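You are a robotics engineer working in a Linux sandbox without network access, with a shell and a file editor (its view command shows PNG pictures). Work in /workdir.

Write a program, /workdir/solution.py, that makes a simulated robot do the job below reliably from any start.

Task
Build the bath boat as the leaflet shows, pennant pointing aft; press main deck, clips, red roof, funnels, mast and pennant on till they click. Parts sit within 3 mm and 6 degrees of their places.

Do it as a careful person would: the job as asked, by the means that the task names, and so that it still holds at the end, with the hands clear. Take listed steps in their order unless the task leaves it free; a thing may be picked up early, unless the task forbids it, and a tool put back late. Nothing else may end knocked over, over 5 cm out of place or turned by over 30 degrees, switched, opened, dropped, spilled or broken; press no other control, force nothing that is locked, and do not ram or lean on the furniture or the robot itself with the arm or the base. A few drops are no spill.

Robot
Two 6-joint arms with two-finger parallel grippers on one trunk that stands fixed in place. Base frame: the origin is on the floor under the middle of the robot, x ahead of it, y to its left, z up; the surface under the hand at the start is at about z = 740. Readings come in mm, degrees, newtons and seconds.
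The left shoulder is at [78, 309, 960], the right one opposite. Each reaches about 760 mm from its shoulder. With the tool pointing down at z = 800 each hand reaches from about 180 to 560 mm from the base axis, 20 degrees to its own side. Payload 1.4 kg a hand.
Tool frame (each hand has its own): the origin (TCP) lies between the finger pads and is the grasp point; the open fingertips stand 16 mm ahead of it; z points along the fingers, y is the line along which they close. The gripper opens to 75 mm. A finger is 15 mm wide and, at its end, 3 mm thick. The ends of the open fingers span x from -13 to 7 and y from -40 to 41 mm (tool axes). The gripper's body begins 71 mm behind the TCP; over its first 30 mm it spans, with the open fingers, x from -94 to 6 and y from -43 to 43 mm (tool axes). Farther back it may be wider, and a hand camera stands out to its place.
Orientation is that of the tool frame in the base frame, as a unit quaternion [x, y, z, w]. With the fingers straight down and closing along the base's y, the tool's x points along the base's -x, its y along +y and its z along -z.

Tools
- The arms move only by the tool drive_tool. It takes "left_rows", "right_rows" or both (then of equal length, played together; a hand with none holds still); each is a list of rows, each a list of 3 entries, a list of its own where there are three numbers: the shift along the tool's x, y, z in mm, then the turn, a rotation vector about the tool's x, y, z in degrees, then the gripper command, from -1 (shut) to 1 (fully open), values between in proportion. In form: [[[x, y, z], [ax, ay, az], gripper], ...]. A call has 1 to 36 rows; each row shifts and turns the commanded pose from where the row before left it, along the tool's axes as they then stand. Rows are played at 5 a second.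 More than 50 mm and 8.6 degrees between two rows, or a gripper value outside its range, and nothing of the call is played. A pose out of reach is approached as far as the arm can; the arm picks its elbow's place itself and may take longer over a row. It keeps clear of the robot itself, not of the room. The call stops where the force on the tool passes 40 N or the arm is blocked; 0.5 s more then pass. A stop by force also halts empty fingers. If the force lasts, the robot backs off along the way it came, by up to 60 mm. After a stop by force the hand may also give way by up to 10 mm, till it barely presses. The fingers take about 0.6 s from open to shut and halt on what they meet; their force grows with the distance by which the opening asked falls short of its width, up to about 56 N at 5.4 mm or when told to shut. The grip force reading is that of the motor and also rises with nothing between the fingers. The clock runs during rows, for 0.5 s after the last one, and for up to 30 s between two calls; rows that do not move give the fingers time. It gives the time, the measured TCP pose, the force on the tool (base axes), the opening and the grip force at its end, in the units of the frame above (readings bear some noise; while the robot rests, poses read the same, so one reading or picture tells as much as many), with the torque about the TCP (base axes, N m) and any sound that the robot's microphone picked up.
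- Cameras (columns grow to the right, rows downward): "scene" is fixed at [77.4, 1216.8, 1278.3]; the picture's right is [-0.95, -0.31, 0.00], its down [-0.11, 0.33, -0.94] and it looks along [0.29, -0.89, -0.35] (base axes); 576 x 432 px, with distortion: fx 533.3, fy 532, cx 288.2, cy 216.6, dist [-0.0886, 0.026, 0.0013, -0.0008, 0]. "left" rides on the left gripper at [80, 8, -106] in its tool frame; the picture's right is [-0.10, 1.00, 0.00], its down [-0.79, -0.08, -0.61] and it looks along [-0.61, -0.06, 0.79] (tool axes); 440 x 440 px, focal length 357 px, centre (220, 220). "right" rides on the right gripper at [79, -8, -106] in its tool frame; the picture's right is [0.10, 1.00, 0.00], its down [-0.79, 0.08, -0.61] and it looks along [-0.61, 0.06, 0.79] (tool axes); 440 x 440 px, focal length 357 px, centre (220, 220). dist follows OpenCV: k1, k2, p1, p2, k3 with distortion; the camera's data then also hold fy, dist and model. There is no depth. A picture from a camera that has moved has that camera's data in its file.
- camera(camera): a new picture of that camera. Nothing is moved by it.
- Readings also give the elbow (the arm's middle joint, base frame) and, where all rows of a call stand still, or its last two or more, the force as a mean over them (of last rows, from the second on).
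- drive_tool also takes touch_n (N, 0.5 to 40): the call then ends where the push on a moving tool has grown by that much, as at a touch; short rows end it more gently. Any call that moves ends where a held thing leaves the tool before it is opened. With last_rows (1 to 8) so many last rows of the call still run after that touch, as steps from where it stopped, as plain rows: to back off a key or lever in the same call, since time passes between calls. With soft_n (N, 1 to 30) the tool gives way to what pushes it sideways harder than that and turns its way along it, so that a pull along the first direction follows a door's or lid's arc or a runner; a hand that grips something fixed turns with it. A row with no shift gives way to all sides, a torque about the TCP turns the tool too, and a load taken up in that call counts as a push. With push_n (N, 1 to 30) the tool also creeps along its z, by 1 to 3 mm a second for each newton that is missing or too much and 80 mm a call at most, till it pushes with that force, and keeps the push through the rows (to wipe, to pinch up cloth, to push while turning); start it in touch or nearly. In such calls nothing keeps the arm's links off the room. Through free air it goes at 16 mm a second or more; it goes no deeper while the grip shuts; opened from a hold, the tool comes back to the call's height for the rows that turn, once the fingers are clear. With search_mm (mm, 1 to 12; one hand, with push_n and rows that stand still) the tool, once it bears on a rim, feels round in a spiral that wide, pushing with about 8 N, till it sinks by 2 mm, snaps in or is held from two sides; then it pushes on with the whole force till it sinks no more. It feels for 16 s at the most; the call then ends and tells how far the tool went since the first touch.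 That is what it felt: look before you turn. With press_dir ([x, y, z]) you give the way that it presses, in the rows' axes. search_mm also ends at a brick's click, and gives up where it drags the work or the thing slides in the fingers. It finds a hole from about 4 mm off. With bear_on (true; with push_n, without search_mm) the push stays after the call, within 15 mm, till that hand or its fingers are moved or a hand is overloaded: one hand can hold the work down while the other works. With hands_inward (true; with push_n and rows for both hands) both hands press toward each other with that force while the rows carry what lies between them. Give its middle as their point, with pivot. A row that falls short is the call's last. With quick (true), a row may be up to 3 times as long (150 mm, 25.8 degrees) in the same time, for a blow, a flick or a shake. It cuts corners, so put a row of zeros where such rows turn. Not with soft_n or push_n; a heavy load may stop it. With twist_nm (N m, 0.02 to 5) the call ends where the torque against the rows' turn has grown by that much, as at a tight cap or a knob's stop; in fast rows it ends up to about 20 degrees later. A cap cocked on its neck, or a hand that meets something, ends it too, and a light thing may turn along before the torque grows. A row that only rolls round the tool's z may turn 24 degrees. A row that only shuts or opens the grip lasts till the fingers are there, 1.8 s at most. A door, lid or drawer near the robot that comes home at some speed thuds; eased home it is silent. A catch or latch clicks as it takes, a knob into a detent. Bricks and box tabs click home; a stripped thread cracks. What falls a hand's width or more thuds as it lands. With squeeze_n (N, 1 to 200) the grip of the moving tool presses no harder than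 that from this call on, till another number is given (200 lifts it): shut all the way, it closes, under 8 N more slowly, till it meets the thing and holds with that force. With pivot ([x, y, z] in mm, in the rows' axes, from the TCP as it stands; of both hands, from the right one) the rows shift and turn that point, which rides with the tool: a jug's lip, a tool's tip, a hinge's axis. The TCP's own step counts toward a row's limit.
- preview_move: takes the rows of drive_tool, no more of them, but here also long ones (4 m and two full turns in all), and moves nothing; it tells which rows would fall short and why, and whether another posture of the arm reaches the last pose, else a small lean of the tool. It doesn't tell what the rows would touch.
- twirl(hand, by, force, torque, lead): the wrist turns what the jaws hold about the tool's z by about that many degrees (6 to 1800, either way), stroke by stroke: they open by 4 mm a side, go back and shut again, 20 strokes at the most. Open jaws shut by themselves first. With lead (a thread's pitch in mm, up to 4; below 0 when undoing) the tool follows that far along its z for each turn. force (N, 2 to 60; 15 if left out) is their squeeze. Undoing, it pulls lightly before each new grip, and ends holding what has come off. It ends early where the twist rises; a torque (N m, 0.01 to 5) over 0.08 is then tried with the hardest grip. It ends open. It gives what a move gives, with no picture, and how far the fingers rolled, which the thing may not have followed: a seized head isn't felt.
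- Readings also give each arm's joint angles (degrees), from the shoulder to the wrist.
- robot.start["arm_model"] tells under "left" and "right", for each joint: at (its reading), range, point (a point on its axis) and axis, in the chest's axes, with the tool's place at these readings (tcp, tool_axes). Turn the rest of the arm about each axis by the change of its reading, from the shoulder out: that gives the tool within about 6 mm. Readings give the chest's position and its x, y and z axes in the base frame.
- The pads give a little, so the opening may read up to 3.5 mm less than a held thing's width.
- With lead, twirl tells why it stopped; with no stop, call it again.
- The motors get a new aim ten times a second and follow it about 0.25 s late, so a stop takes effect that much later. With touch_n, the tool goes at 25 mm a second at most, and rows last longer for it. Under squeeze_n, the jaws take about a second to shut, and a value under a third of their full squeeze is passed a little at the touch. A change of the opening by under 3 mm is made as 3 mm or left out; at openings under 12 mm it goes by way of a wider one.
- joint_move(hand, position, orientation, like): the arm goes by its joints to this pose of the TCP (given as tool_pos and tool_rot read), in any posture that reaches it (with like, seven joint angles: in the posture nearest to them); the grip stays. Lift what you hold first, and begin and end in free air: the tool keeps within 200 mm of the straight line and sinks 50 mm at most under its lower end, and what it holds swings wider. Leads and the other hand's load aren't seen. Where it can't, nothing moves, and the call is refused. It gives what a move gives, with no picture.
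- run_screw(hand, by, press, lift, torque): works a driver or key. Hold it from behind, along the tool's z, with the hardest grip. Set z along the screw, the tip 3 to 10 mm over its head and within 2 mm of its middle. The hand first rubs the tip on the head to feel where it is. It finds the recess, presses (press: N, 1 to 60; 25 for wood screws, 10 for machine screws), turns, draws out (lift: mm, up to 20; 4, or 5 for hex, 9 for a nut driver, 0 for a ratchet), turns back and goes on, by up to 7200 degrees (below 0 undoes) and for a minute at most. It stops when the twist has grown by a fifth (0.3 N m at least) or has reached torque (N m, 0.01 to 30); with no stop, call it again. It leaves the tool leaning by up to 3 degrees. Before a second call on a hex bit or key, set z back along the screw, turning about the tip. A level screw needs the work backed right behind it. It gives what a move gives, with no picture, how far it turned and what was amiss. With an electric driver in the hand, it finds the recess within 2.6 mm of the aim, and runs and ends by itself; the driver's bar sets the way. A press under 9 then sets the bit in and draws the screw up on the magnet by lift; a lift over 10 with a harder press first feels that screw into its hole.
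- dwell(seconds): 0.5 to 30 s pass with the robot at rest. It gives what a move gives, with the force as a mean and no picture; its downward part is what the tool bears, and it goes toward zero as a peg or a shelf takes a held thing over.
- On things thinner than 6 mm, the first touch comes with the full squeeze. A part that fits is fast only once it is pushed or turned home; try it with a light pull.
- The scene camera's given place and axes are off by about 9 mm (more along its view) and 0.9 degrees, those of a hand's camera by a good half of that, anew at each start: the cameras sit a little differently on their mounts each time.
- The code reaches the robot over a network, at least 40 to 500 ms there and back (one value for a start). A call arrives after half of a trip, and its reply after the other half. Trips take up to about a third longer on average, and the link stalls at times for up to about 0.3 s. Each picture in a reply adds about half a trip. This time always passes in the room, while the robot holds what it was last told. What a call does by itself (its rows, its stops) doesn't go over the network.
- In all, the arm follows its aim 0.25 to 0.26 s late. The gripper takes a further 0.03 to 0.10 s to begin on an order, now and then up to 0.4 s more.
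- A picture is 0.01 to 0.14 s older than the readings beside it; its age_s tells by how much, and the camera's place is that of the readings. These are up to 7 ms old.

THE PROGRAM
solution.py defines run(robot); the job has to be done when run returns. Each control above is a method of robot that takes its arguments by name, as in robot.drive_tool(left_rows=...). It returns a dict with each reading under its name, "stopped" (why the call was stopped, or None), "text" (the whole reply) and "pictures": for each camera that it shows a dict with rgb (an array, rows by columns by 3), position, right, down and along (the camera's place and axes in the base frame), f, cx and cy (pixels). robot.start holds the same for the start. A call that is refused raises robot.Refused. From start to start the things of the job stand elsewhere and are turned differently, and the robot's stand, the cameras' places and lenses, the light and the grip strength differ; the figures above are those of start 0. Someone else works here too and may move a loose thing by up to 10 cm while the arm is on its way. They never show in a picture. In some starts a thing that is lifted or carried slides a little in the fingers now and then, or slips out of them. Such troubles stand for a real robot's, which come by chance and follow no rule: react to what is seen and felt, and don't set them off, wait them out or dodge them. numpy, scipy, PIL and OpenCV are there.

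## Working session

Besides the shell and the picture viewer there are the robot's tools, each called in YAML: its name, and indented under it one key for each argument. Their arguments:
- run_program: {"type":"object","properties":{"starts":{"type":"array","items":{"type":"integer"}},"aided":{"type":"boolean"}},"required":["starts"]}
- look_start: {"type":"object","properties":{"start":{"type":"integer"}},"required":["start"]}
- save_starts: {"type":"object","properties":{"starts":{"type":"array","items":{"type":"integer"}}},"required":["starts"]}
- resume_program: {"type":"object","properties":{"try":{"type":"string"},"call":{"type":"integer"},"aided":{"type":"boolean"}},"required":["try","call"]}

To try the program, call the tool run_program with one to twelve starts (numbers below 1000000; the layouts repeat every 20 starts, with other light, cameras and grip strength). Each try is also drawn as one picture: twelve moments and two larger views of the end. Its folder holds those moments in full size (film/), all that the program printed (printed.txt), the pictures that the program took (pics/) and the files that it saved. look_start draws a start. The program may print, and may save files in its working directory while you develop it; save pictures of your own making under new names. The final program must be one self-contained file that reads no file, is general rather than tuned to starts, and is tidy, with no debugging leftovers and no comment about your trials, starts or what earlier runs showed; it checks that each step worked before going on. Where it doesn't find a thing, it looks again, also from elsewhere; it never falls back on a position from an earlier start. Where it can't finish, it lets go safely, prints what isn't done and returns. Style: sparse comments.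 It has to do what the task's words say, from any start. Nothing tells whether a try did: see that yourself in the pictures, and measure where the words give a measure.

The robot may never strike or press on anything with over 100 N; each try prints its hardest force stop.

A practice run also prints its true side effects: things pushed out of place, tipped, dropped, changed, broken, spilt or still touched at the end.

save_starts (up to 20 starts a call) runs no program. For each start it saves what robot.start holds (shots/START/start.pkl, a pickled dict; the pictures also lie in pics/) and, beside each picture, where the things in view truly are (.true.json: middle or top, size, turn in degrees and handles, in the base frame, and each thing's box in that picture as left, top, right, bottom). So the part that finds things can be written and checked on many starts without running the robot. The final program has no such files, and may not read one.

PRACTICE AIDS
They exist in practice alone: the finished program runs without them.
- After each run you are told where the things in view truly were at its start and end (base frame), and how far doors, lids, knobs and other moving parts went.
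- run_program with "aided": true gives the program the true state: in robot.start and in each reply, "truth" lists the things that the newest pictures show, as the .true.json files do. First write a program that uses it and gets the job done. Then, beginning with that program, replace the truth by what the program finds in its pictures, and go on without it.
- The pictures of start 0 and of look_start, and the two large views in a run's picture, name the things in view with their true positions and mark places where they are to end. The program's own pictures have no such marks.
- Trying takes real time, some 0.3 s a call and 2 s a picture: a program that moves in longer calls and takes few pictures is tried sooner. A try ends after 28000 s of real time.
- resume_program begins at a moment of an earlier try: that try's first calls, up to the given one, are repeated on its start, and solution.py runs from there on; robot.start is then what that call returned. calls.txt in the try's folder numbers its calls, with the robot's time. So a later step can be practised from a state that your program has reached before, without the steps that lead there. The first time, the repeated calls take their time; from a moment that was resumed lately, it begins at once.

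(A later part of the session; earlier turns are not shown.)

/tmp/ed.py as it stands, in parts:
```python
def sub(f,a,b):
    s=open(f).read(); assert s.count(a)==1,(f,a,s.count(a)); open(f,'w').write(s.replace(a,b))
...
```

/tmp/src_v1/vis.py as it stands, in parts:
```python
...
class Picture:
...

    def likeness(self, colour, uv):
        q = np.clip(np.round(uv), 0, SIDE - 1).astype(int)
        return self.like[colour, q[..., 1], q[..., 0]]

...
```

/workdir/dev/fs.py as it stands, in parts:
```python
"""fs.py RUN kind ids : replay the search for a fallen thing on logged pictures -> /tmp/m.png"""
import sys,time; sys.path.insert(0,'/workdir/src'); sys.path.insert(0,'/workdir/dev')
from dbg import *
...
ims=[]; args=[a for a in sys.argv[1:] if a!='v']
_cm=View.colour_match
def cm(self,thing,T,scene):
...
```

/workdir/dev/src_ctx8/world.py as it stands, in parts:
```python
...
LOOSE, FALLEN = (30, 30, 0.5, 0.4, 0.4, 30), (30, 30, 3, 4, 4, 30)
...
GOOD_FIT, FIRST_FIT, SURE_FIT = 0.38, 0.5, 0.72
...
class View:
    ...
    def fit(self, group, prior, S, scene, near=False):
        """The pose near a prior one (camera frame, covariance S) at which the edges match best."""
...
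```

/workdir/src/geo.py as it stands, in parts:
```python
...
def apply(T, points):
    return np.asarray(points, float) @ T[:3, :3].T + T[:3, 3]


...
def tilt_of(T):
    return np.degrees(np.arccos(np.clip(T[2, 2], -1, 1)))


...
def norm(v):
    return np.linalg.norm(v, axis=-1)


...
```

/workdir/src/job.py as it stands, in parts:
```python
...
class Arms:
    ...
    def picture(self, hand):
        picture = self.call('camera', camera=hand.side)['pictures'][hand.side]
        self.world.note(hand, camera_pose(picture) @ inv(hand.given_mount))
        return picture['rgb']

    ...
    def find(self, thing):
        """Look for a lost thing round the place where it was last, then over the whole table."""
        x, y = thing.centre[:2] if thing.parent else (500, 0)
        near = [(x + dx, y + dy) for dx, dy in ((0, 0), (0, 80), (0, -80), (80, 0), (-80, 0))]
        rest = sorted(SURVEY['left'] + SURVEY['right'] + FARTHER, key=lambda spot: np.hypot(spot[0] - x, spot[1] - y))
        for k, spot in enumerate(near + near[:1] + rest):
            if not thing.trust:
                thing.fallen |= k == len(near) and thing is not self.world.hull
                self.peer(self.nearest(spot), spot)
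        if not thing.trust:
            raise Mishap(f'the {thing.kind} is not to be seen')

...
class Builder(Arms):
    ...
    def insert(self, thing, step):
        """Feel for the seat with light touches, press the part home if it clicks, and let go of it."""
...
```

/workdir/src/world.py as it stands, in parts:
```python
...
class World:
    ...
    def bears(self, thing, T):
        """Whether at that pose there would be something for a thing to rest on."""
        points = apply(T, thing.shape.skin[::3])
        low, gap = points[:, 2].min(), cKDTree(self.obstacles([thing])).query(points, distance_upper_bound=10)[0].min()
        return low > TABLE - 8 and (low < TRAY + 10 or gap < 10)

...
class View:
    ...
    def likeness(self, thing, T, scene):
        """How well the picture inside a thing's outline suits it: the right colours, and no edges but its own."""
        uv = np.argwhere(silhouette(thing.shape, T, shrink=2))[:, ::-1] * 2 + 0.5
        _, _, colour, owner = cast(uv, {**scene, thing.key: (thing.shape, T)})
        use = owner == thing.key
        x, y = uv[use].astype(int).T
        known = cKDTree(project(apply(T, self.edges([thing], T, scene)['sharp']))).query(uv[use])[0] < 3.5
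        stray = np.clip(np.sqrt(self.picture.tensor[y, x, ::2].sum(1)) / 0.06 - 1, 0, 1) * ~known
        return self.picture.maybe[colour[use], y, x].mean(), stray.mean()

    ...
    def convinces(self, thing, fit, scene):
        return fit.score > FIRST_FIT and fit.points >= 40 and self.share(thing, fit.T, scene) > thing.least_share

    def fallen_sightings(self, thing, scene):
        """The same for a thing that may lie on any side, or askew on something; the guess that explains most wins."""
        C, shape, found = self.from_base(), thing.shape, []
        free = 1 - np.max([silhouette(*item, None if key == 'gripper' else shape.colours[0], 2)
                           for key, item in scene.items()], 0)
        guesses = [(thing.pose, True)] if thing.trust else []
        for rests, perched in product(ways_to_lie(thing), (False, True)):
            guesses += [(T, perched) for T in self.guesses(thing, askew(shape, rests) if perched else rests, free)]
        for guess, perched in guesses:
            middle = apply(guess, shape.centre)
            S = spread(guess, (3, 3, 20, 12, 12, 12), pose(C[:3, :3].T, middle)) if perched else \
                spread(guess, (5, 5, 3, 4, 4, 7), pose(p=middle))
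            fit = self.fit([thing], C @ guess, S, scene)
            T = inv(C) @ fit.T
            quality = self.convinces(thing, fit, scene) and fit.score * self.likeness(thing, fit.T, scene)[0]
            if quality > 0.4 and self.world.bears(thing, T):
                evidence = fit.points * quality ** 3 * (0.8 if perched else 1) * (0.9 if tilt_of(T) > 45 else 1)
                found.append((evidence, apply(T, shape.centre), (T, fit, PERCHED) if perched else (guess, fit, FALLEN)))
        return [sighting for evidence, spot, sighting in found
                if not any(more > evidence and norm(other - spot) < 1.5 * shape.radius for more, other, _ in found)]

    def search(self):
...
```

```bash
cd /workdir; export OMP_NUM_THREADS=1 OPENBLAS_NUM_THREADS=1; python3 - <<'E'
import sys; sys.path.insert(0,'/workdir/dev')
from ed import *
sub('world',"return self.picture.maybe[colour[use], y, x].mean(), stray.mean()","return np.sqrt(self.picture.maybe[colour[use], y, x].mean()) * np.exp(-2.5 * stray.mean())")
sub('world','''            quality = self.convinces(thing, fit, scene) and fit.score * self.likeness(thing, fit.T, scene)[0]
            if quality > 0.4 and self.world.bears(thing, T):
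                evidence = fit.points * quality ** 3 * (0.8 if perched else 1) * (0.9 if tilt_of(T) > 45 else 1)
                found.append((evidence, apply(T, shape.centre), (T, fit, PERCHED) if perched else (guess, fit, FALLEN)))
        return [sighting for evidence, spot, sighting in found
                if not any(more > evidence and norm(other - spot) < 1.5 * shape.radius for more, other, _ in found)]
''','''            if self.convinces(thing, fit, scene) and self.world.bears(thing, T):
                odds = (0.85 if perched else 1) * (0.92 if tilt_of(T) > 45 else 1)
                evidence = odds * fit.score * self.likeness(thing, fit.T, scene)
                found.append((evidence, apply(T, shape.centre), (T, fit, PERCHED) if perched else (guess, fit, FALLEN)))
        return [sighting for evidence, spot, sighting in found if evidence > 0.29
                and not any(more > evidence and norm(other - spot) < 1.5 * shape.radius for more, other, _ in found)]
''')
sub('job','''            if not thing.trust:
                thing.fallen |= k == len(near) and thing is not self.world.hull
''','''            if not thing.trust or thing.fallen and thing.trust < SURE_FIT and k < len(near):
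                thing.fallen |= k == len(near) and thing is not self.world.hull
''')
s=open('dev/fs.py').read().replace('colour_match','likeness'); open('dev/fs.py','w').write(s)
E
cat src/vis.py | sed -n 1,270p
```

```text
from geo import *

# Hue and its tolerance in degrees, then the ranges of saturation and of value.
PALETTE = {
    'red': (5, 6, 0.68, 1.0, 0.1, 1.0),
    'orange': (27, 6, 0.76, 1.0, 0.25, 1.0),
    'brown': (26, 7, 0.62, 0.78, 0.12, 0.58),
    'skin': (29, 7, 0.5, 0.76, 0.25, 1.0),
    'tan': (47, 14, 0.3, 0.68, 0.42, 1.0),
    'yellow': (47, 8, 0.7, 1.0, 0.2, 1.0),
    'green': (131, 14, 0.47, 0.8, 0.12, 1.0),
    'blue': (213, 11, 0.6, 1.0, 0.12, 1.0),
    'glass': (198, 22, 0.3, 0.9, 0.1, 0.7),
    'pink': (338, 12, 0.48, 0.78, 0.2, 1.0),
    'white': (0, 180, 0.0, 0.25, 0.48, 1.0),
    'steel': (0, 180, 0.0, 0.22, 0.3, 1.0),
    'black': (0, 180, 0.0, 0.4, 0.0, 0.3),
    'finger': (0, 180, 0.0, 1.0, 0.0, 0.34),
    'tray': (130, 16, 0.24, 0.4, 0.25, 1.0),
}
COLOURS = list(PALETTE)
FOCAL, MIDDLE, SIDE = 356.8, 219.5, 440
GAMMA, DARK = 1.5, 0.12


class Shape:
    """Triangles and edges of a union of solids."""

    def __init__(self, *solids):
        points, tris, edges = [], [], []
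        for V, faces, bevel in solids:
            base, sides = sum(map(len, points)), {}
            points.append(V)
            for face, colour in faces:
                normal = unit(np.cross(V[face], np.roll(V[face], -1, 0)).sum(0))
                tris += [(base + np.array([face[0], a, b]), normal, COLOURS.index(colour))
                         for a, b in zip(face[1:], face[2:])]
                for a, b in zip(face, face[1:] + face[:1]):
                    sides[a, b] = normal, colour
            edges += [(base + a, base + b, *sides[a, b], *sides[b, a], bevel) for a, b in sides if a < b]
        self.V = np.vstack(points)
        self.tris, self.normals, self.colours = map(np.array, zip(*tris))
        self.a, self.b, self.n1, c1, self.n2, c2, self.bevel = map(np.array, zip(*edges))
        self.crease = ((self.n1 * self.n2).sum(1) < 0.82) | (c1 != c2)
        self.centre = (self.V.min(0) + self.V.max(0)) / 2
        self.radius = norm(self.V - self.centre).max()

    @cached_property
    def skin(self):
        """Points spread over the surface, about 3 mm apart."""
        points = []
        for a, b, c in self.V[self.tris]:
            n = int(max(norm(b - a), norm(c - a)) / 2) + 2
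            u, v = np.meshgrid(np.linspace(0, 1, n), np.linspace(0, 1, n))
            points.append(a + np.c_[u[u + v < 1.001], v[u + v < 1.001]] @ [b - a, c - a])
        points = np.vstack([self.V] + points)
        return points[np.unique(np.round(points / 2.5), axis=0, return_index=True)[1]]

    @cached_property
    def facets(self):
        """Normals of the convex hull, each divided by its facet's distance from the centre of mass."""
        planes = ConvexHull(self.V).equations
        return planes[:, :3] / -(planes @ np.r_[self.skin.mean(0), 1])[:, None]

    def falls_on(self, down):
        """The side on which the shape comes to rest when it is let go with a direction downward."""
        for _ in range(4):
            down = self.facets[(self.facets @ down).argmax()]
        return unit(down)

    def laid(self, R, spot):
        """The pose, turned by R, with the middle over a spot and the lowest point at its height."""
        return pose(R, spot - np.r_[R[:2] @ self.centre, (self.V @ R[2]).min()])


def project(X):
    return X[..., :2] / np.maximum(X[..., 2:], 1.0) * FOCAL + MIDDLE


def rays(uv):
    return np.concatenate([(uv - MIDDLE) / FOCAL, np.ones_like(uv[..., :1])], -1)


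def in_frame(uv, border=4):
    return ((uv >= border) & (uv <= SIDE - 1 - border)).all(-1)


def cast(uv, scene):
    """Depth, normal, colour and owner of the nearest surface at each pixel; scene maps names to (shape, pose)."""
    D = rays(uv)
    depth, normal = np.full(len(D), 1e5), np.zeros((len(D), 3))
    colour, owner = np.full(len(D), -1), np.full(len(D), '', object)
    for name, (shape, T) in scene.items():
        V = apply(T, shape.V)
        q = project(V)
        near = np.flatnonzero((uv >= q.min(0)).all(1) & (uv <= q.max(0)).all(1) & (depth > V[:, 2].min()))
        if not len(near):
            continue
        N = shape.normals @ T[:3, :3].T
        d = (N * V[shape.tris[:, 0]]).sum(1)
        front = np.flatnonzero(d < 0)
        P = V[shape.tris[front]]
        W, ray = np.cross(P, np.roll(P, -1, 1)).astype(np.float32), D[near].astype(np.float32)
        i, j = np.nonzero((ray @ W[:, 0].T <= 0) & (ray @ W[:, 1].T <= 0) & (ray @ W[:, 2].T <= 0))
        i, j = near[i], front[j]
        z = d[j] / np.minimum((D[i] * N[j]).sum(1), -1e-9)
        order = np.argsort(-z)
        order = order[z[order] < depth[i[order]]]
        i, j = i[order], j[order]
        depth[i], normal[i], colour[i], owner[i] = z[order], N[j], shape.colours[j], name
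    return depth, normal, colour, owner


def edge_points(shape, T, step):
    """Points on the outline and the creases: in the part's frame, with their normals in the picture."""
    eye = inv(T)[:3, 3]
    A, B = shape.V[shape.a], shape.V[shape.b]
    ray = unit(eye - (A + B) / 2)
    f1, f2 = (shape.n1 * ray).sum(1), (shape.n2 * ray).sum(1)
    rim = (f1 > 0) != (f2 > 0)
    a, b = apply(T, A), apply(T, B)
    use = (rim | (shape.crease & (np.minimum(f1, f2) > 0.1))) & (np.minimum(a[:, 2], b[:, 2]) > 15)
    length = np.minimum(norm(project(a) - project(b)), 900) * use
    count = np.diff(np.r_[0, np.round(np.cumsum(length) / step)]).astype(int)
    e = np.repeat(np.arange(len(A)), count)
    t = (np.arange(len(e)) - np.repeat(np.cumsum(count) - count, count) + 0.5) / count[e]
    P = A[e] + t[:, None] * (B - A)[e]
    mid = unit(shape.n1 + shape.n2)[e]
    side = unit(np.cross((B - A)[e], eye - P))
    side *= np.sign((side * mid).sum(1) + 1e-9)[:, None]
    half = np.maximum((mid * shape.n1[e]).sum(1), 0.5)[:, None]
    rounded = P + shape.bevel[e, None] * (np.where(rim[e, None], side, mid) - mid / half)
    return {'P': rounded, 'sharp': P, 'n': unit((side @ T[:3, :3].T)[:, :2]), 'e': e, 't': t}


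def pick(table, rows):
    return {key: value[rows] for key, value in table.items()}


def visible_edges(name, scene, up, step=3.0, gap=1.8):
    """The edge points of one thing that show, with what is expected on their two sides."""
    shape, T = scene[name]
    s = edge_points(shape, T, step)
    s = pick(s, in_frame(project(apply(T, s['P']))))
    X = apply(T, s['sharp'])
    uv = project(X)
    hits = cast(np.vstack([uv, uv - gap * s['n'], uv + gap * s['n']]), scene)
    depth, normal, colour, owner = (h.reshape(3, len(X), *h.shape[1:]) for h in hits)
    ahead = X[:, 2] - depth
    facing = np.abs((normal[0] * unit(X)).sum(1))
    shows = ahead[0] * np.maximum(facing, 0.25) < 0.7
    shows &= ~((owner[1:] != name) & (ahead[1:] > 4)).any(0) & (owner[1:] == name).any(0)
    flat = (colour[1] == colour[2]) & ((normal[1] * normal[2]).sum(1) > 0.9)
    shows &= ~(flat & (depth[2] - depth[1] < 3))
    s.update(inner=colour[1], outer=colour[2], rise=(normal[2] - normal[1]) @ up - flat,
             outline=(owner[1] == name) & (owner[2] != name))
    return pick(s, shows)


def hsv(image):
    """Hue, value, and a saturation that is freed of the camera's tone curve."""
    top, low = image.max(2), image.min(2)
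    return cv2.cvtColor(image, cv2.COLOR_RGB2HSV)[..., 0], 1 - (low + 0.02) * (1.2 - top) / (1.2 - low) / (top + 0.02), top


def warmth_of(rgb):
    """Log ratios of red to blue on the pale green trays: their median tells the colour cast."""
    image = cv2.GaussianBlur(rgb.astype(np.float32) / 255, (0, 0), 1.5)[::4, ::4].copy()
    h, s, v = hsv(image)
    tray = image[(abs(h - 125) < 45) & (abs(s - 0.32) < 0.13) & (abs(v - 0.6) < 0.28)]
    return np.log(tray[:, 0] / tray[:, 2]) + 0.04


def brightness(colours):
    """What a step in colour is measured against; highlights count less, as the camera flattens them."""
    return (norm(colours) + DARK) * np.clip(2.4 - 2 * np.abs(colours.mean(-1)) ** (1 / GAMMA), 0.45, 1)


class Picture:
    def __init__(self, rgb, warmth=0.0):
        image = rgb.astype(np.float32) / 255
        self.image = image ** GAMMA
        image = cv2.GaussianBlur(image, (0, 0), 0.7)
        gains = np.exp(np.float32([-0.5, 0, 0.5]) * np.float32(warmth) * (1 - image.min(2, keepdims=True) ** 10))
        balanced = np.minimum(image * gains, 1)
        h, s, v = hsv(np.where(image > 0.97, balanced.max(2, keepdims=True), balanced))

        def within(x, low, high, soft):
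            return np.exp(-0.5 * (np.maximum(np.maximum(low - x, x - high), 0) / soft) ** 2)

        tint = np.array([within(wrap(h - hue), -span, span, 4) * within(s, s0, s1, 0.045)
                         for hue, span, s0, s1, _, _ in PALETTE.values()])
        glare = within(v, 0.55, 1, 0.06) * np.array([within(wrap(h - hue), -span - 6, span, 4) * (s < s1) * (s0 > 0.45)
                                                     for hue, span, s0, s1, _, _ in PALETTE.values()])
        tint[[COLOURS.index('white'), COLOURS.index('steel')]] *= 1 - 0.8 * tint[-1] * (v > 0.25)
        self.like = tint * [within(v, v0, v1, 0.06) for *_, v0, v1 in PALETTE.values()]
        shaded = tint * [within(v, v0 / 2, v1, 0.06) for *_, v0, v1 in PALETTE.values()]
        self.maybe = np.maximum(np.max([self.like, 0.8 * shaded, 0.45 * glare], 0), 0.7 * within(v, 0, 0.14, 0.05))
        for shiny, least in ('steel', 0.6), ('black', 0.6 * within(s, 0, 0.2, 0.045)):
            self.maybe[COLOURS.index(shiny)] = np.maximum(self.maybe[COLOURS.index(shiny)], least)
        soft = cv2.GaussianBlur(self.image, (0, 0), 1.3)
        gx, gy = (cv2.Sobel(soft, cv2.CV_32F, *d) / 4 / brightness(soft)[..., None] for d in ((1, 0), (0, 1)))
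        self.tensor = np.stack([(gx * gx).sum(2), 2 * (gx * gy).sum(2), (gy * gy).sum(2)], -1)

    def sides(self, s, inside, outside):
        """How well the colours at these places suit the two sides of each edge."""
        def suits(uv, own, other):
            x, y = np.moveaxis(np.clip(np.round(uv), 0, SIDE - 1).astype(int), -1, 0)
            return np.where(own < 0, 1 - 0.7 * self.like[other, y, x], self.maybe[own, y, x])

        inner, outer = s['inner'][:, None], s['outer'][:, None]
        return (0.2 + 0.8 * suits(inside, inner, outer)) * (0.2 + 0.8 * suits(outside, outer, inner))

    def match(self, s, uv, reach):
        """Offset to the most fitting edge along each normal, and how good that edge is."""
        k = np.arange(-reach - 2, reach + 2.01, 0.5)
        line = uv[:, None] + k[:, None] * s['n'][:, None]
        across = (s['n'][:, ::-1] * [1, -1])[:, None]
        profile = sum(cv2.remap(self.image, (line + o * across).astype(np.float32), None, cv2.INTER_CUBIC,
                                borderMode=cv2.BORDER_REPLICATE) for o in (-1, 0, 1)) / 3
        change = profile[:, 5:-3] - profile[:, 3:-5]
        slope = norm(change)
        contrast = slope / brightness(profile[:, 4:-4])
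        shaded = (s['inner'] == s['outer']) & (np.abs(s['rise']) > 0.5)
        wrong_way = shaded[:, None] & (change.sum(2) * s['rise'][:, None] < 0)
        good = np.minimum(contrast / 0.1, np.sqrt(contrast / 0.1)) * self.sides(s, line[:, :-8], line[:, 8:])
        good *= np.where(wrong_way, 0.3, 1.0)
        k = k[4:-4]
        peak = (slope[:, 1:-1] >= slope[:, :-2]) & (slope[:, 1:-1] > slope[:, 2:])
        score = peak * (good * np.exp(-0.5 * (k / (0.7 * reach)) ** 2))[:, 1:-1]
        i, j = np.arange(len(uv)), score.argmax(1) + 1
        left, top, right = slope[i, j - 1], slope[i, j], slope[i, j + 1]
        fine = np.clip(0.5 * (left - right) / np.minimum(left - 2 * top + right, -1e-6), -1, 1)
        return k[j] + 0.5 * fine, np.minimum(good[i, j], 1.0) * peak[i, j - 1]

    def agreement(self, s, uv):
        """How well the edges lie over real ones, for many layouts uv[point, layout] at once."""
        x, y = np.moveaxis(np.clip(np.round(uv), 0, SIDE - 1).astype(int), -1, 0)
        nx, ny = s['n'].T
        edge = np.einsum('ijk,ik->ij', self.tensor[y, x], np.c_[nx * nx, nx * ny, ny * ny].astype(np.float32))
        step = 2.5 * s['n'][:, None]
        return (np.minimum(np.sqrt(np.abs(edge)) / 0.12, 1) * self.sides(s, uv - step, uv + step)).mean(0)


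def edge_terms(s, T, offset, weight, is_round=False):
    """Normal equations for a small move of a thing in its own frame, allowing for a common bias of its edges."""
    X = apply(T, s['P'])
    G = np.c_[s['n'], -(s['n'] * X[:, :2]).sum(1) / X[:, 2]] * FOCAL / X[:, 2:] @ T[:3, :3]
    J = np.c_[G, np.radians(np.cross(s['P'], G)) * [1, 1, not is_round], s['n'], s['outline']]
    H, g = J.T @ (J * weight[:, None]), J.T @ (weight * offset)
    K = H[:6, 6:] @ np.linalg.inv(H[6:, 6:] + np.diag([40, 40, 12]))
    H, g = H[:6, :6] - K @ H[6:, :6], g[:6] - K @ g[6:]
    limit = np.linalg.inv(np.eye(6) + H * np.repeat([0.1, 0.07], 3) ** 2)
    return limit @ H, limit @ g


def edge_weight(offset, strength, reach):
    scale = 0.35 * reach
    return 0.3 * (strength / (1 + (offset / scale) ** 2) / scale) ** 2


def silhouette(shape, T, colour=None, shrink=1):
    V = apply(T, shape.V)[shape.tris]
    front = ((shape.normals @ T[:3, :3].T * V[:, 0]).sum(1) < 0) & (V[..., 2].min(1) > 10)
    if colour is not None:
        front &= shape.colours == colour
    mask = np.zeros((SIDE // shrink, SIDE // shrink), np.uint8)
    for corners in np.round(((project(V[front]) + 0.5) / shrink - 0.5) * 8).astype(np.int32):
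        cv2.fillConvexPoly(mask, corners, 1, shift=3)
    return mask
```

```bash
cd /workdir; cat src/geo.py src/parts.py; cat dev/hook.py
```

```text
from collections import namedtuple
from contextlib import suppress
from functools import cached_property
from itertools import product

import cv2
import numpy as np
from scipy.spatial import ConvexHull, cKDTree
from scipy.spatial.transform import Rotation


def rot(axis, degrees):
    return Rotation.from_euler(axis, degrees, degrees=True).as_matrix()


def pose(R=None, p=(0, 0, 0)):
    T = np.eye(4)
    T[:3, 3] = p
    if R is not None:
        T[:3, :3] = R
    return T


def at(x=0.0, y=0.0, z=0.0, yaw=0.0):
    return pose(rot('z', yaw), (x, y, z))


def inv(T):
    return pose(T[:3, :3].T, -T[:3, :3].T @ T[:3, 3])


def apply(T, points):
    return np.asarray(points, float) @ T[:3, :3].T + T[:3, 3]


def twist(v):
    """Pose from a shift (mm) and a rotation vector (degrees)."""
    return pose(Rotation.from_rotvec(v[3:], degrees=True).as_matrix(), v[:3])


def untwist(T):
    return np.r_[T[:3, 3], Rotation.from_matrix(T[:3, :3]).as_rotvec(degrees=True)]


def yaw_of(T):
    return np.degrees(np.arctan2(T[1, 0] - T[0, 1], T[0, 0] + T[1, 1]))


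def tilt_of(T):
    return np.degrees(np.arccos(np.clip(T[2, 2], -1, 1)))


def wrap(angle, period=360.0):
    return (angle + period / 2) % period - period / 2


def norm(v):
    return np.linalg.norm(v, axis=-1)


def unit(v):
    return v / np.maximum(norm(v), 1e-9)[..., None]


def loft(rings, colours, closed=False, bevel=0.0, place=None):
    """Solid through anticlockwise rings, listed from below; closed joins the last ring to the first."""
    n, m = len(rings[0]), len(rings)
    colours = [colours] * m if isinstance(colours, str) else colours
    faces = [([k * n + i, k * n + (i + 1) % n, (k + 1) % m * n + (i + 1) % n, (k + 1) % m * n + i], colours[k])
             for k in range(m if closed else m - 1) for i in range(n)]
    if not closed:
        faces += [(list(range(n))[::-1], colours[0]), (list(range((m - 1) * n, m * n)), colours[-1])]
    points = np.vstack(rings)
    return points if place is None else apply(place, points), faces, bevel


def level(outline, z):
    return np.c_[outline, np.full(len(outline), z)]


def rectangle(length, width, x=0.0, y=0.0):
    return np.array([[-1, -1], [1, -1], [1, 1], [-1, 1]]) * [length / 2, width / 2] + [x, y]


def box(length, width, z0, z1, colour, x=0.0, y=0.0, **more):
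    return loft([level(rectangle(length, width, x, y), z) for z in (z0, z1)], colour, **more)


def hood(length, width, height, wall, depth, colour, **more):
    """A box with a recess in its underside."""
    inner, outer = rectangle(length - 2 * wall, width - 2 * wall), rectangle(length, width)
    return loft([level(inner, depth), level(inner, 0), level(outer, 0), level(outer, height)], colour, **more)


def lathe(profile, colours, x=0.0, y=0.0, sides=24, **more):
    a = np.arange(sides) * 2 * np.pi / sides
    circle = np.c_[np.cos(a), np.sin(a)] / np.cos(np.pi / sides) ** 0.67
    return loft([level(circle * r + [x, y], z) for r, z in profile], colours, **more)


def adjoint(T):
    R = T[:3, :3]
    return np.block([[R, np.radians(np.cross(T[:3, 3], R.T).T)], [np.zeros((3, 3)), R]])
from vis import *

TABLE, TRAY = 740.0, 744.6
LYING = pose(rot('x', 90))


def boat_outline(*starboard):
    half = np.array(starboard, float) * [1, -1]
    return np.vstack([half, half[::-1] * [1, -1]])


def inset(outline, by):
    n = unit(np.roll(outline, -1, 0) - outline)[:, ::-1] * [-1, 1]
    m = np.roll(n, 1, 0)
    return outline + by * (n + m) / (1 + (n * m).sum(1))[:, None]


def hull_shape():
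    rim = boat_outline((-99.9, 55), (53.9, 55), (99, 44), (129, 25), (141, 8))
    walls = [(5.9, 0), (0, 33.8), (0, 44), (2.4, 44), (2.4, 33), (2.8, 32.5), (8.2, 5)]
    solids = [loft([level(inset(rim, by), z) for by, z in walls], ['red'] + ['white'] * 3 + ['red'] * 3)]
    for x, length, width in ((-53.8, 55.2, 43.2), (33, 71, 37.5)):
        solids.append(loft([level(rectangle(length - by, width - by, x), z)
                            for by, z in ((0, 5), (0, 11.8), (5.4, 11.8), (5.4, 5))], 'red', closed=True))
    for y in (40, -40):
        for aft, fore, top in ((-141.8, -132.8, 41.7), (-132.8, -123, 25.5), (-123, -99.9, 41.7)):
            solids.append(box(fore - aft, 10, 16.3, top, 'red', (aft + fore) / 2, y))
    return Shape(*solids)


def deck_shape():
    edge = boat_outline((-116.8, 50.8), (32.9, 50.8), (76.8, 40.1), (105.4, 21.9), (116.1, 6.7))
    rings = [lathe([(14.4, 4.3), (14.4, 9.2), (11.8, 9.2), (11.8, 4.3)], 'tan', x, y, closed=True)
             for x, y in ((-98.2, 28.4), (-98.2, -28.4), (65, 0))]
    pegs = [lathe([(r, 4.3), (r, top)], 'tan', x, y, sides=16)
            for x, y, r, top in ((33, 28, 4.8, 15.4), (33, -28, 4.8, 15.4), (98, 0, 3.3, 14.5))]
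    return Shape(loft([level(edge, 0), level(edge, 4.3)], 'tan'),
                 box(68.2, 41.2, 4.3, 19.7, 'tan', -32, bevel=1.3), *rings, *pegs)


def wheel_shape():
    return Shape(*[lathe([(21.9, z), (21.9, z + 3.2)], 'yellow', place=LYING, sides=32) for z in (-33, 29.8)],
                 *[box(3, 41.8, -29.8, 29.8, 'yellow', place=LYING @ at(yaw=a)) for a in (0, 60, 120)],
                 lathe([(4, -46.8), (4, 46.8)], 'steel', place=LYING, sides=12))


def sailor_shape(colour):
    return Shape(lathe([(10.5, 0), (11.1, 16.3), (10.2, 23), (6, 27.1)], colour),
                 lathe([(6, 27.1), (8.5, 32.3), (7.9, 39.5)], 'skin'),
                 lathe([(9.6, 39.5), (9.6, 42.1), (6, 44.8)], 'white'))


def house_shape(length, width, height, sill, lintel, side_panes, end_panes):
    """Panes are given as their width and the places of their middles."""
    return Shape(hood(length, width, height, 3.3, height - 3.3, 'white', bevel=0.5),
                 *[box(side_panes[0], 1, sill, lintel, 'glass', x, s * (width / 2 - 0.4))
                   for x in side_panes[1] for s in (1, -1)],
                 *[box(1, end_panes[0], sill, lintel, 'glass', s * (length / 2 - 0.4), y)
                   for y in end_panes[1] for s in (1, -1)])


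def stack(colour, *steps):
    bottoms = [0] + [top for _, top in steps]
    return [lathe([(r, z), (r, top)], colour) for (r, top), z in zip(steps, bottoms)]


SHAPES = {
    'hull': hull_shape(),
    'deck': deck_shape(),
    'wheel': wheel_shape(),
    'motor': Shape(box(48, 36, 0, 22.6, 'green', bevel=3), lathe([(11.5, 22.6), (11.5, 23.4)], 'white')),
    'ballast': Shape(box(61.4, 30.1, 0, 19.7, 'steel', bevel=1.5)),
    'clip': Shape(box(25.4, 11.9, 7.3, 17, 'black', bevel=1.2), box(7.8, 9.4, 0, 7.3, 'black')),
    'cabin': house_shape(76.6, 48.7, 30.9, 9.4, 22.6, (9.9, np.arange(-2, 3) * 13.75), (14.4, (-10.2, 10.2))),
    'sun deck': Shape(hood(83.4, 55.6, 12.2, 3, 6.2, 'blue', bevel=1),
                      box(27, 27, 12.2, 21.5, 'blue', 20.2, bevel=0.6), lathe([(6.7, 12.2), (6.7, 24.3)], 'blue', -21.8)),
    'life ring': Shape(lathe([(13.8, 0), (16.3, 2.5), (16.3, 6.7), (13.8, 9.2), (10.2, 9.2), (7.7, 6.7),
                              (7.7, 2.5), (10.2, 0)], 'orange', closed=True)),
    'wheelhouse': house_shape(35.5, 35.5, 27, 9.2, 18.3, *[(9.8, (-6.9, 6.9))] * 2),
    'roof': Shape(hood(42.3, 42.3, 12, 3, 6.2, 'red', bevel=0.5)),
    'orange sailor': sailor_shape('orange'),
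    'green sailor': sailor_shape('green'),
    'blue sailor': sailor_shape('blue'),
    'mast': Shape(*stack('brown', (7.8, 12.4), (5.8, 69.8), (3.2, 82.4))),
    'funnel': Shape(lathe([(10, 0), (10, 36), (10, 46), (10, 56)], ['yellow', 'red', 'yellow', 'yellow']),
                    lathe([(5.5, 56), (5.5, 65.4)], 'yellow')),
    'pennant': Shape(lathe([(7, 0), (7, 18.1), (5.1, 20.3)], 'pink'),
                     loft([level([[-6, 2.5], [-6, 19.2], [-33, 11.3]], z) for z in (-1.5, 1.5)], 'pink', place=LYING)),
    'crown': Shape(lathe([(12.3, 0), (12.3, 13.4), (6, 13.4), (6, 0)], 'black', closed=True)),
}

CRADLE = Shape(*[box(24, 12, -30, 12, 'tray', 0, y) for y in (40, -40)])

# Turns about the upright axis that leave a part looking the same; the parts not listed are round.
SYMMETRY = {'hull': 360, 'deck': 360, 'sun deck': 360, 'pennant': 360, 'wheelhouse': 90, 'roof': 90,
            'wheel': 180, 'motor': 180, 'ballast': 180, 'clip': 180, 'cabin': 180}
LOOSE_ON_TOP = ('life ring', 'orange sailor', 'green sailor', 'blue sailor', 'crown')
SHOULDERED = ('deck', 'mast')  # held just above a shoulder, so that sliding fingers still press
STAND_HEIGHT = {'hull': TABLE, 'wheel': 774.4, 'clip': 747.0}

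# The leaflet's steps: name, kind, what carries it, its place there, how deep it engages, whether it clicks.
Step = namedtuple('Step', 'name kind base place depth clicks')
STEPS = [Step(*step) for step in (
    ('motor', 'motor', 'hull', (-53.8, 0, 5), 7, False),
    ('ballast', 'ballast', 'hull', (33, 0, 5), 7, False),
    ('deck', 'deck', 'hull', (20.8, 0, 34.8), 9, True),
    ('wheel', 'wheel', 'hull', (-127.9, 0, 29.6), 17, False),
    ('port clip', 'clip', 'hull', (-127.9, 40, 34.5), 8.5, True),
    ('starboard clip', 'clip', 'hull', (-127.9, -40, 34.5), 8.5, True),
    ('cabin', 'cabin', 'deck', (-32, 0, 4.3), 16, False),
    ('sun deck', 'sun deck', 'cabin', (0, 0, 24.8), 6.2, False),
    ('life ring', 'life ring', 'sun deck', (-21.8, 0, 12.2), 12, False),
    ('wheelhouse', 'wheelhouse', 'sun deck', (20.2, 0, 12.2), 9.5, False),
    ('roof', 'roof', 'wheelhouse', (0, 0, 20.8), 6.2, True),
    ('orange sailor', 'orange sailor', 'deck', (65, 0, 4.3), 4.9, False),
    ('green sailor', 'green sailor', 'deck', (-98.2, 28.4, 4.3), 4.9, False),
    ('blue sailor', 'blue sailor', 'deck', (-98.2, -28.4, 4.3), 4.9, False),
    ('mast', 'mast', 'deck', (98, 0, 4.3), 10, True),
    ('port funnel', 'funnel', 'deck', (33, 28, 4.3), 11, True),
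    ('starboard funnel', 'funnel', 'deck', (33, -28, 4.3), 11, True),
    ('pennant', 'pennant', 'mast', (0, 0, 69.8), 12.5, True),
    ('port crown', 'crown', 'port funnel', (0, 0, 56), 9.5, False),
    ('starboard crown', 'crown', 'starboard funnel', (0, 0, 56), 9.5, False),
)]

# Ways to hold a part: where the fingertips go, the width there, and the headings of the hand in the part's frame.
ALONG, ACROSS, AROUND = (90, -90), (0, 180), tuple(range(-180, 180, 15))
GRIPS = {
    'hull': [((-98.6, 0, 33), 8, ALONG), ((-98.7, 0, 40.3), 2.4, ALONG),
             *[((x, y, 40.3), 2.4, ACROSS) for x in (0, -45) for y in (53.8, -53.8)]],
    'motor': [((0, 0, 10), 47.6, ALONG), ((0, 0, 10), 35.6, ACROSS)],
    'ballast': [((0, 0, 10), 61.4, ALONG), ((0, 0, 10), 30.1, ACROSS)],
    'deck': [((-32, 0, 8), 67.6, ALONG), ((-12, 0, 8), 40.8, ACROSS)],
    'wheel': [((0, 0, 10), 3, ALONG)],
    'clip': [((0, y, z), 25.4, ALONG) for z, y in ((10, 0), (10, 3.5), (10, -3.5), (12.5, 5), (12.5, -5))],
    'cabin': [((0, 0, 13), 48.7, ACROSS)],
    'sun deck': [((20, 0, 15), 26.6, ALONG), ((0, 0, 4), 55.3, ACROSS)],
    'life ring': [((0, 0, 2.8), 32.6, AROUND)],
    'wheelhouse': [((0, 0, 12), 35.5, ALONG + ACROSS)],
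    'roof': [((0, 0, 3.5), 42.3, ALONG + ACROSS)],
    'mast': [((0, 0, z), 11.6, AROUND) for z in (15.5, 32, 48)],
    'funnel': [((0, 0, z), 20, AROUND) for z in (24, 38)],
    'pennant': [((0, 0, 4), 14, (0, 15, -15, 180, 165, -165))],
    'crown': [((0, 0, 3), 24.8, AROUND)],
    **{colour + ' sailor': [((0, 0, 9), 22, AROUND)] for colour in ('orange', 'green', 'blue')},
}

# Ways to hold a part that has tumbled: the middle of the grip, its width, and the part's axis along which it closes.
TURNING_GRIPS = {
    'motor': [((0, 0, 11), width, axis) for axis, width in enumerate((47.6, 35.6, 22.6))],
    'ballast': [((0, 0, 10), width, axis) for axis, width in enumerate((61.4, 30.1, 19.7))],
    'wheelhouse': [((0, 0, 13.5), width, axis) for axis, width in enumerate((35.5, 35.5, 27))],
    'roof': [((0, 0, 6), width, axis) for axis, width in enumerate((42.3, 42.3, 12))],
    'clip': [((0, 0, 12), width, axis) for axis, width in enumerate((25.4, 11.9))],
    'cabin': [((0, 0, 15), 48.7, 1), *[((x, y, 15.4), 30.9, 2) for x in (28, -28) for y in (14, -14)]],
    'sun deck': [((20, 0, 19.5), 26.6, 0), *[((x, 0, 6), 55.3, 1) for x in (0, 25, -25)],
                 *[((x, y, 6), 12.2, 2) for x in (34, -34) for y in (21, -21)]],
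    'life ring': [((0, 0, 4.6), 32.6, 1)],
    'mast': [((0, 0, 40), 11.6, 1)],
    'funnel': [((0, 0, 32), 20, 1)],
    'crown': [((0, 0, 6.7), 24.8, 1)],
    **{colour + ' sailor': [((0, 0, 14), 22, 1)] for colour in ('orange', 'green', 'blue')},
}

FINGERTIP, FINGER_END = np.array([0.5, 0.0, 16.0]), np.array([3.2, 0.0, 16.0])
# Sections of a finger in the tool frame: z, near x, far x, inner y, outer y.
FINGER = np.array([[-66, 8.8, -92, 3.0, 22.0], [-53, 8.8, -92, 2.8, 22.0], [-46, 8.8, -68, 2.6, 19.5],
                   [-36, 8.8, -49, 2.0, 15.2], [-24, 8.8, -39.4, 1.5, 10.2], [-12, 8.3, -28.4, 0.7, 6.1],
                   [-2, 8.4, -19.7, 0.1, 4.3], [6, 8.3, -12.7, -0.1, 3.0], [13, 8.0, -5.3, -0.2, 2.0],
                   [16, 5.1, -2.7, 0.1, 1.8]])


def gripper_shape(opening):
    fingers = [loft([level(np.array([[far, inner], [near, inner], [near, outer], [far, outer]])[::s] * [1, s]
                           + [0, s * opening / 2], z) for z, near, far, inner, outer in FINGER], 'finger')
               for s in (1, -1)]
    return Shape(*fingers, box(104, 150, -100, -64, 'finger', -42))

# ---- debug hooks (dev only)
import pickle, time as _time, traceback, os, sys, zlib
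np.set_printoptions(precision=1, suppress=True, linewidth=200, sign=' ')
LOG = []; PUSH = []; NOTES = []
CALLS = [0]
_out = open('debug.txt', 'w')
def say(*a):
    print(*a, file=_out); _out.flush()
_print = print
def print(*a, **k):
    if 'file' in k: return _print(*a, **k)
    NOTES.append('%d %s' % (CALLS[0], ' '.join(map(str, a)))); say('!!!!!', CALLS[0], *a)
def _rel(b, hand):
    t = b.load(hand)
    st = getattr(b, 'dbg_step', None)
    if t and st and t.kind == st[1] and st[2] in b.named:
        T = inv(b.named[st[2]].pose @ at(*st[3])) @ t.pose
        if norm(T[:3, 3]) < 60:
            return 'rel %s' % np.r_[T[:3, 3], Rotation.from_matrix(T[:3, :3]).as_euler('zyx', degrees=True)[::-1]]
    return ''
TRUTH = []
class _Robot:
    def __init__(s, r): s.r = r; s.start = r.start; s.Refused = r.Refused
    def __getattr__(s, k):
        f = getattr(s.r, k)
        def g(**kw):
            CALLS[0] += 1
            r = f(**kw)
            if r.get('truth') and k == 'camera': TRUTH.append((CALLS[0], r['truth']))
            if CALLS[0] == 3: say(list(r))
            if k == 'camera' and r.get('heard'): say(CALLS[0], 'heard at picture', r['heard'])
            if r.get('heard') and 'snap' not in r['heard']: NOTES.append('%d heard %s' % (CALLS[0], r['heard'][:60]))
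            return r
        return g
_play, _look, _pic = Arms.play, Arms.look, Arms.picture
def play(self, hand, aims, grip=None, *a, **kw):
    p0 = hand.pose
    try:
        return _play(self, hand, aims, grip, *a, **kw)
    finally:
        r = self.reply; s = hand.side
        if hand in self.aims: PUSH.append((s, self.aims[hand], hand.read, r.get(s + '_mean force', r[s + '_contact_force']), r[s + '_wrist_torque'], CALLS[0]))
        say('%4d  %s d%s e%s F%s o%.1f %s %s %s %s' % (CALLS[0], s[0], (hand.pose[:3, 3] - p0[:3, 3]), (hand.read[:3, 3] - aims[-1][:3, 3]) if aims else '', np.array(r.get(s + '_mean force', r[s + '_contact_force'])).round().astype(int), r[s + '_opening'],
          'T' if kw.get('touching') else '', _rel(self, hand), 'stopped:' + r['stopped'][:150] if r['stopped'] else '', {k: v for k, v in r.items() if not k.startswith(('left', 'right', 'chest', 'text', 'time_s', 'stopped', 'pictures', 'truth')) or 'reach' in k} or ''))
        if r['stopped']: NOTES.append('%d stop %s' % (CALLS[0], r['stopped'][:70]))
_log = open('log.pkl', 'wb')
def flush():
    if LOG and LOG[-1]: pickle.dump(LOG[-1], _log); _log.flush(); LOG[-1] = None
def picture(self, hand):
    p = _pic(self, hand); flush()
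    LOG.append(dict(call=CALLS[0], side=hand.side, rgb=cv2.imencode('.png', p)[1], before=zlib.compress(pickle.dumps(self.world), 1)))
    return p
def look(self, hand, suspects=()):
    t0 = _time.process_time(); load = self.load(hand); l0 = load.local if load else None; w = self.world; n0 = len(LOG)
    lost = {t for t in w.things if not t.trust}; old = {t: t.pose for t in w.known()}
    v = _look(self, hand, suspects)
    LOG[-1].update(things={t.key: (t.kind, t.pose) for t in w.known()}, C=hand.pose @ hand.mount, mount=hand.mount, opening=hand.opening, seen={t.key: f.score for t, f in v.seen.items()}, missed=[t.key for t in v.missed],
                   step=getattr(self, 'dbg_step', None) and tuple(self.dbg_step), read=hand.read, held=[t.key for t in w.things if t.parent is hand], warmth=np.median(hand.warmth), suspects=[t.key for t in suspects])
    slip = untwist(inv(at(*FINGERTIP)) @ load.local @ inv(l0) @ at(*FINGERTIP)) if load and load.parent is hand else None
    moved = ['%s%s' % (t.key, (t.pose - old[t])[:3, 3]) for t in v.seen if t in old and t.parent is TABLE_TOP and norm((t.pose - old[t])[:3, 3]) > 8]
    found = [t.key for t in lost if t.trust]; st = getattr(self, 'dbg_step', None)
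    own = ['own%s' % untwist(inv(at(*st[3])) @ t.local) for t in suspects if t.placed and st]
    say('%4d LOOK#%d%s %s %s MISS%s %s %s %s %s %s %.1fs' % (CALLS[0], len(LOG) - 1, '+' * (len(LOG) - n0 - 1), hand.side[0], ' '.join('%s:%d' % (t.key.split()[0][:5], f.score * 100) for t, f in v.seen.items()), [t.key for t in v.missed],
        'slip%s' % slip if slip is not None and norm(slip) > 0.8 else '', _rel(self, hand), 'FOUND%s' % found if found else '', 'MOVED%s' % moved if moved else '', ' '.join(own), _time.process_time() - t0))
    if slip is not None and norm(slip) > 3: NOTES.append('%d slip %s %s' % (CALLS[0], load.kind, slip))
    if moved and CALLS[0] > 45: NOTES.append('%d moved %s' % (CALLS[0], moved))
    return v
Arms.play, Arms.look, Arms.picture = play, look, picture
_fit = Builder.fit_part
def fit_part(self, step, *a, **kw):
    if step[0] == STOP_AT: raise KeyboardInterrupt
    self.dbg_step = step
    pickle.dump({k: v for k, v in self.__dict__.items() if k != 'robot' and k != 'reply'} | {'reply': {k: v for k, v in self.reply.items() if k != 'pictures'}}, open('ck_%d.pkl' % CALLS[0], 'wb'))
    say('=====', step[0], 'call', CALLS[0], 't', self.reply['time_s'])
    r = _fit(self, step, *a, **kw)
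    if step[0] in self.named:
        e = untwist(inv(at(*step[3])) @ self.named[step[0]].local)
        say('   PLACED', step[0], e, 'click', self.clicked, 'hull', self.world.hull.pose[:3, 3], round(yaw_of(self.world.hull.pose), 1))
        if norm(e[:3]) > 2.4: NOTES.append('%d off %s %s' % (CALLS[0], step[0], e))
    return r
Builder.fit_part = fit_part
_plan = cheapest
Thing.fallen = False; Builder.tried = []; Builder.troubles = 0; Grasp.stopover = False
def cheapest(world, thing, *a, **kw):
    t0 = _time.process_time(); g = _plan(world, thing, *a, **kw)
    if g: say('   grasp', thing.key, g.hand.side, 'yaw', round(yaw_of((thing.pose @ g.hold)[:3, :3] @ DOWN)), 'pitch', round(np.degrees(np.arcsin(-(thing.pose @ g.hold)[2, 0]))), '->', round(np.degrees(np.arcsin(-(g.goal @ g.hold)[2, 0]))), 'spin', g.spin, 'at', apply(g.hold, FINGERTIP), 'cost %.1f' % g.cost, 'thing', thing.pose[:3, 3], round(yaw_of(thing.pose), 1), 'down', -thing.pose[2, :3], *(('goal', g.goal[:3, 3], -g.goal[2, :3]) if tilt_of(thing.pose) > 45 else ()), '%.1fs' % (_time.process_time() - t0))
    else: say('   grasp NONE', thing.key, thing.pose[:3, 3], -thing.pose[2, :3])
    return g
def run(robot):
    b = Builder.__new__(Builder) if RESUME else Builder(_Robot(robot)); b.robot = _Robot(robot); t0 = _time.time()
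    try:
        if RESUME:
            b.__dict__.update(pickle.load(open(RESUME, 'rb'))); CALLS[0] = int(RESUME.split('_')[-1][:-4])
            b.note(robot.start if 'left_tool_rot' in robot.start else b.reply)
            experiment(b) if 'experiment' in globals() else b.assemble()
        else:
            b.build()
    except KeyboardInterrupt:
        pass
    except Exception:
        print(traceback.format_exc()[-700:])
    flush(); pickle.dump(PUSH, open('push.pkl', 'wb')); pickle.dump(TRUTH, open('truth.pkl', 'wb'))
    _print('\n'.join(n[:140] if 'File' not in n else n for n in NOTES[:22])); _print('named', len(b.named), 'calls', CALLS[0], 'looks', len(LOG), 'real %.0f' % (_time.time() - t0), 'cpu %.0f' % _time.process_time())
```

```bash
cd /workdir; export OMP_NUM_THREADS=1 OPENBLAS_NUM_THREADS=1; (timeout 550 python3 dev/t8.py 015 | tail -4) ; grep -n -E "funne|=====|grasp|!!!" runs/041_start2/debug.txt | awk -F: '$1>0' | sed -n '/===== roof/,$p' | cut -c1-250 | head -50
```

```text
miss 0 false 0 ok 252 cpu/run 13, misses of trusted 0.00 err p50/90/max [4.2 6.7 8.5] trust 0.824
563:===== roof call 508 t 712.2
564:   grasp roof 11 right yaw 0 pitch 30 -> 29 spin 0 at [ 0.   0.   3.5] cost 7.9 thing [ 644.  -340.8  744. ] -89.8 down [-0.  0. -1.] 0.1s
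579:!!!!! 521 Trouble: the roof was dropped on purpose
580:===== roof call 521 t 734.1
582: 523 LOOK#154 r hull:97 deck:56 sun:48 wheel:80 crown:87 funne:89 roof:88 MISS[]   FOUND['roof 11'] MOVED['roof 11[ 62.9 -27.2   6.3]']  1.2s
584: 525 LOOK#155 r funne:88 roof:90 MISS[]   FOUND['roof 11']   0.7s
585:   grasp roof 11 right yaw 62 pitch 16 -> 15 spin 0 at [-0.  -0.3  7. ] cost 46.4 thing [536.4 -62.4 750.6] -66.1 down [-0.  0.  1.] goal [ 300. -300.  752.] [-0. -0.  1.] 1.3s
605: 545 LOOK#161 r blue:75 orang:77 mast:76 penna:90 crown:94 roof:87 funne:48 MISS[]   FOUND['roof 11', 'funnel 17']   0.8s
606:   grasp roof 11 right yaw -90 pitch -35 -> 55 spin 0 at [ 0.   0.6  6.8] cost 31.1 thing [ 301.4 -300.8  753.2] -73.4 down [ 0.  0.  1.] goal [ 492.    44.3  761.1] [ 0.  1.  0.] 2.4s
630:   grasp roof 11 left yaw -71 pitch 51 -> -30 spin 0 at [ 2.6 -0.   2.9] cost 8.8 thing [ 491.2   43.2  761.8] 108.7 down [ 1. -0.  0.] goal [ 299.6  391.   743.7] [ 0.2 -0.  -1. ] 1.4s
633: 572 LOOK#169+ l hull:60 roof:95 deck:91 funne:87 green:78 mast:92 orang:75 blue:74 crown:91 MISS['funnel 17']      1.7s
636: 575 LOOK#170 l hull:58 roof:95 funne:88 green:75 funne:80 mast:93 orang:73 blue:63 crown:65 MISS[]   FOUND['funnel 17']   0.8s
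651:   grasp roof 11 left yaw -69 pitch 10 -> 11 spin 0 at [ 0.   0.   3.5] cost 4.9 thing [ 299.9  388.9  742. ] -69.6 down [ 0.  0. -1.] 0.1s
662: 601 LOOK#179+ l roof:91 hull:98 deck:58 sun:71 wheel:95 life:76 mast:93 funne:38 funne:97 orang:70 crown:94 blue:80 crown:91 MISS[] slip[-0.7  0.1  0.6 -0.8  1.8 -0.2] rel [ 1.8 -0.1 41.8  0.5  2.   0.3]    1.2s
664: 604 LOOK#181+ l roof:84 hull:94 deck:57 sun:61 wheel:96 life:68 mast:97 orang:84 crown:94 blue:83 crown:98 MISS['funnel 17']  rel [-0.8  0.6 12.2  0.2  0.5  0.3]    1.4s
670: 610 LOOK#182 l roof:85 hull:95 deck:62 sun:59 wheel:70 life:67 mast:93 crown:95 blue:75 MISS['funnel 17']  rel [ 0.3 -0.   0.2  0.1  0.2  0.3]    0.9s
681: 621 LOOK#183 l hull:96 deck:66 sun:58 roof:85 wheel:90 life:69 green:76 orang:79 funne:92 crown:93 blue:79 MISS[]      0.7s
```

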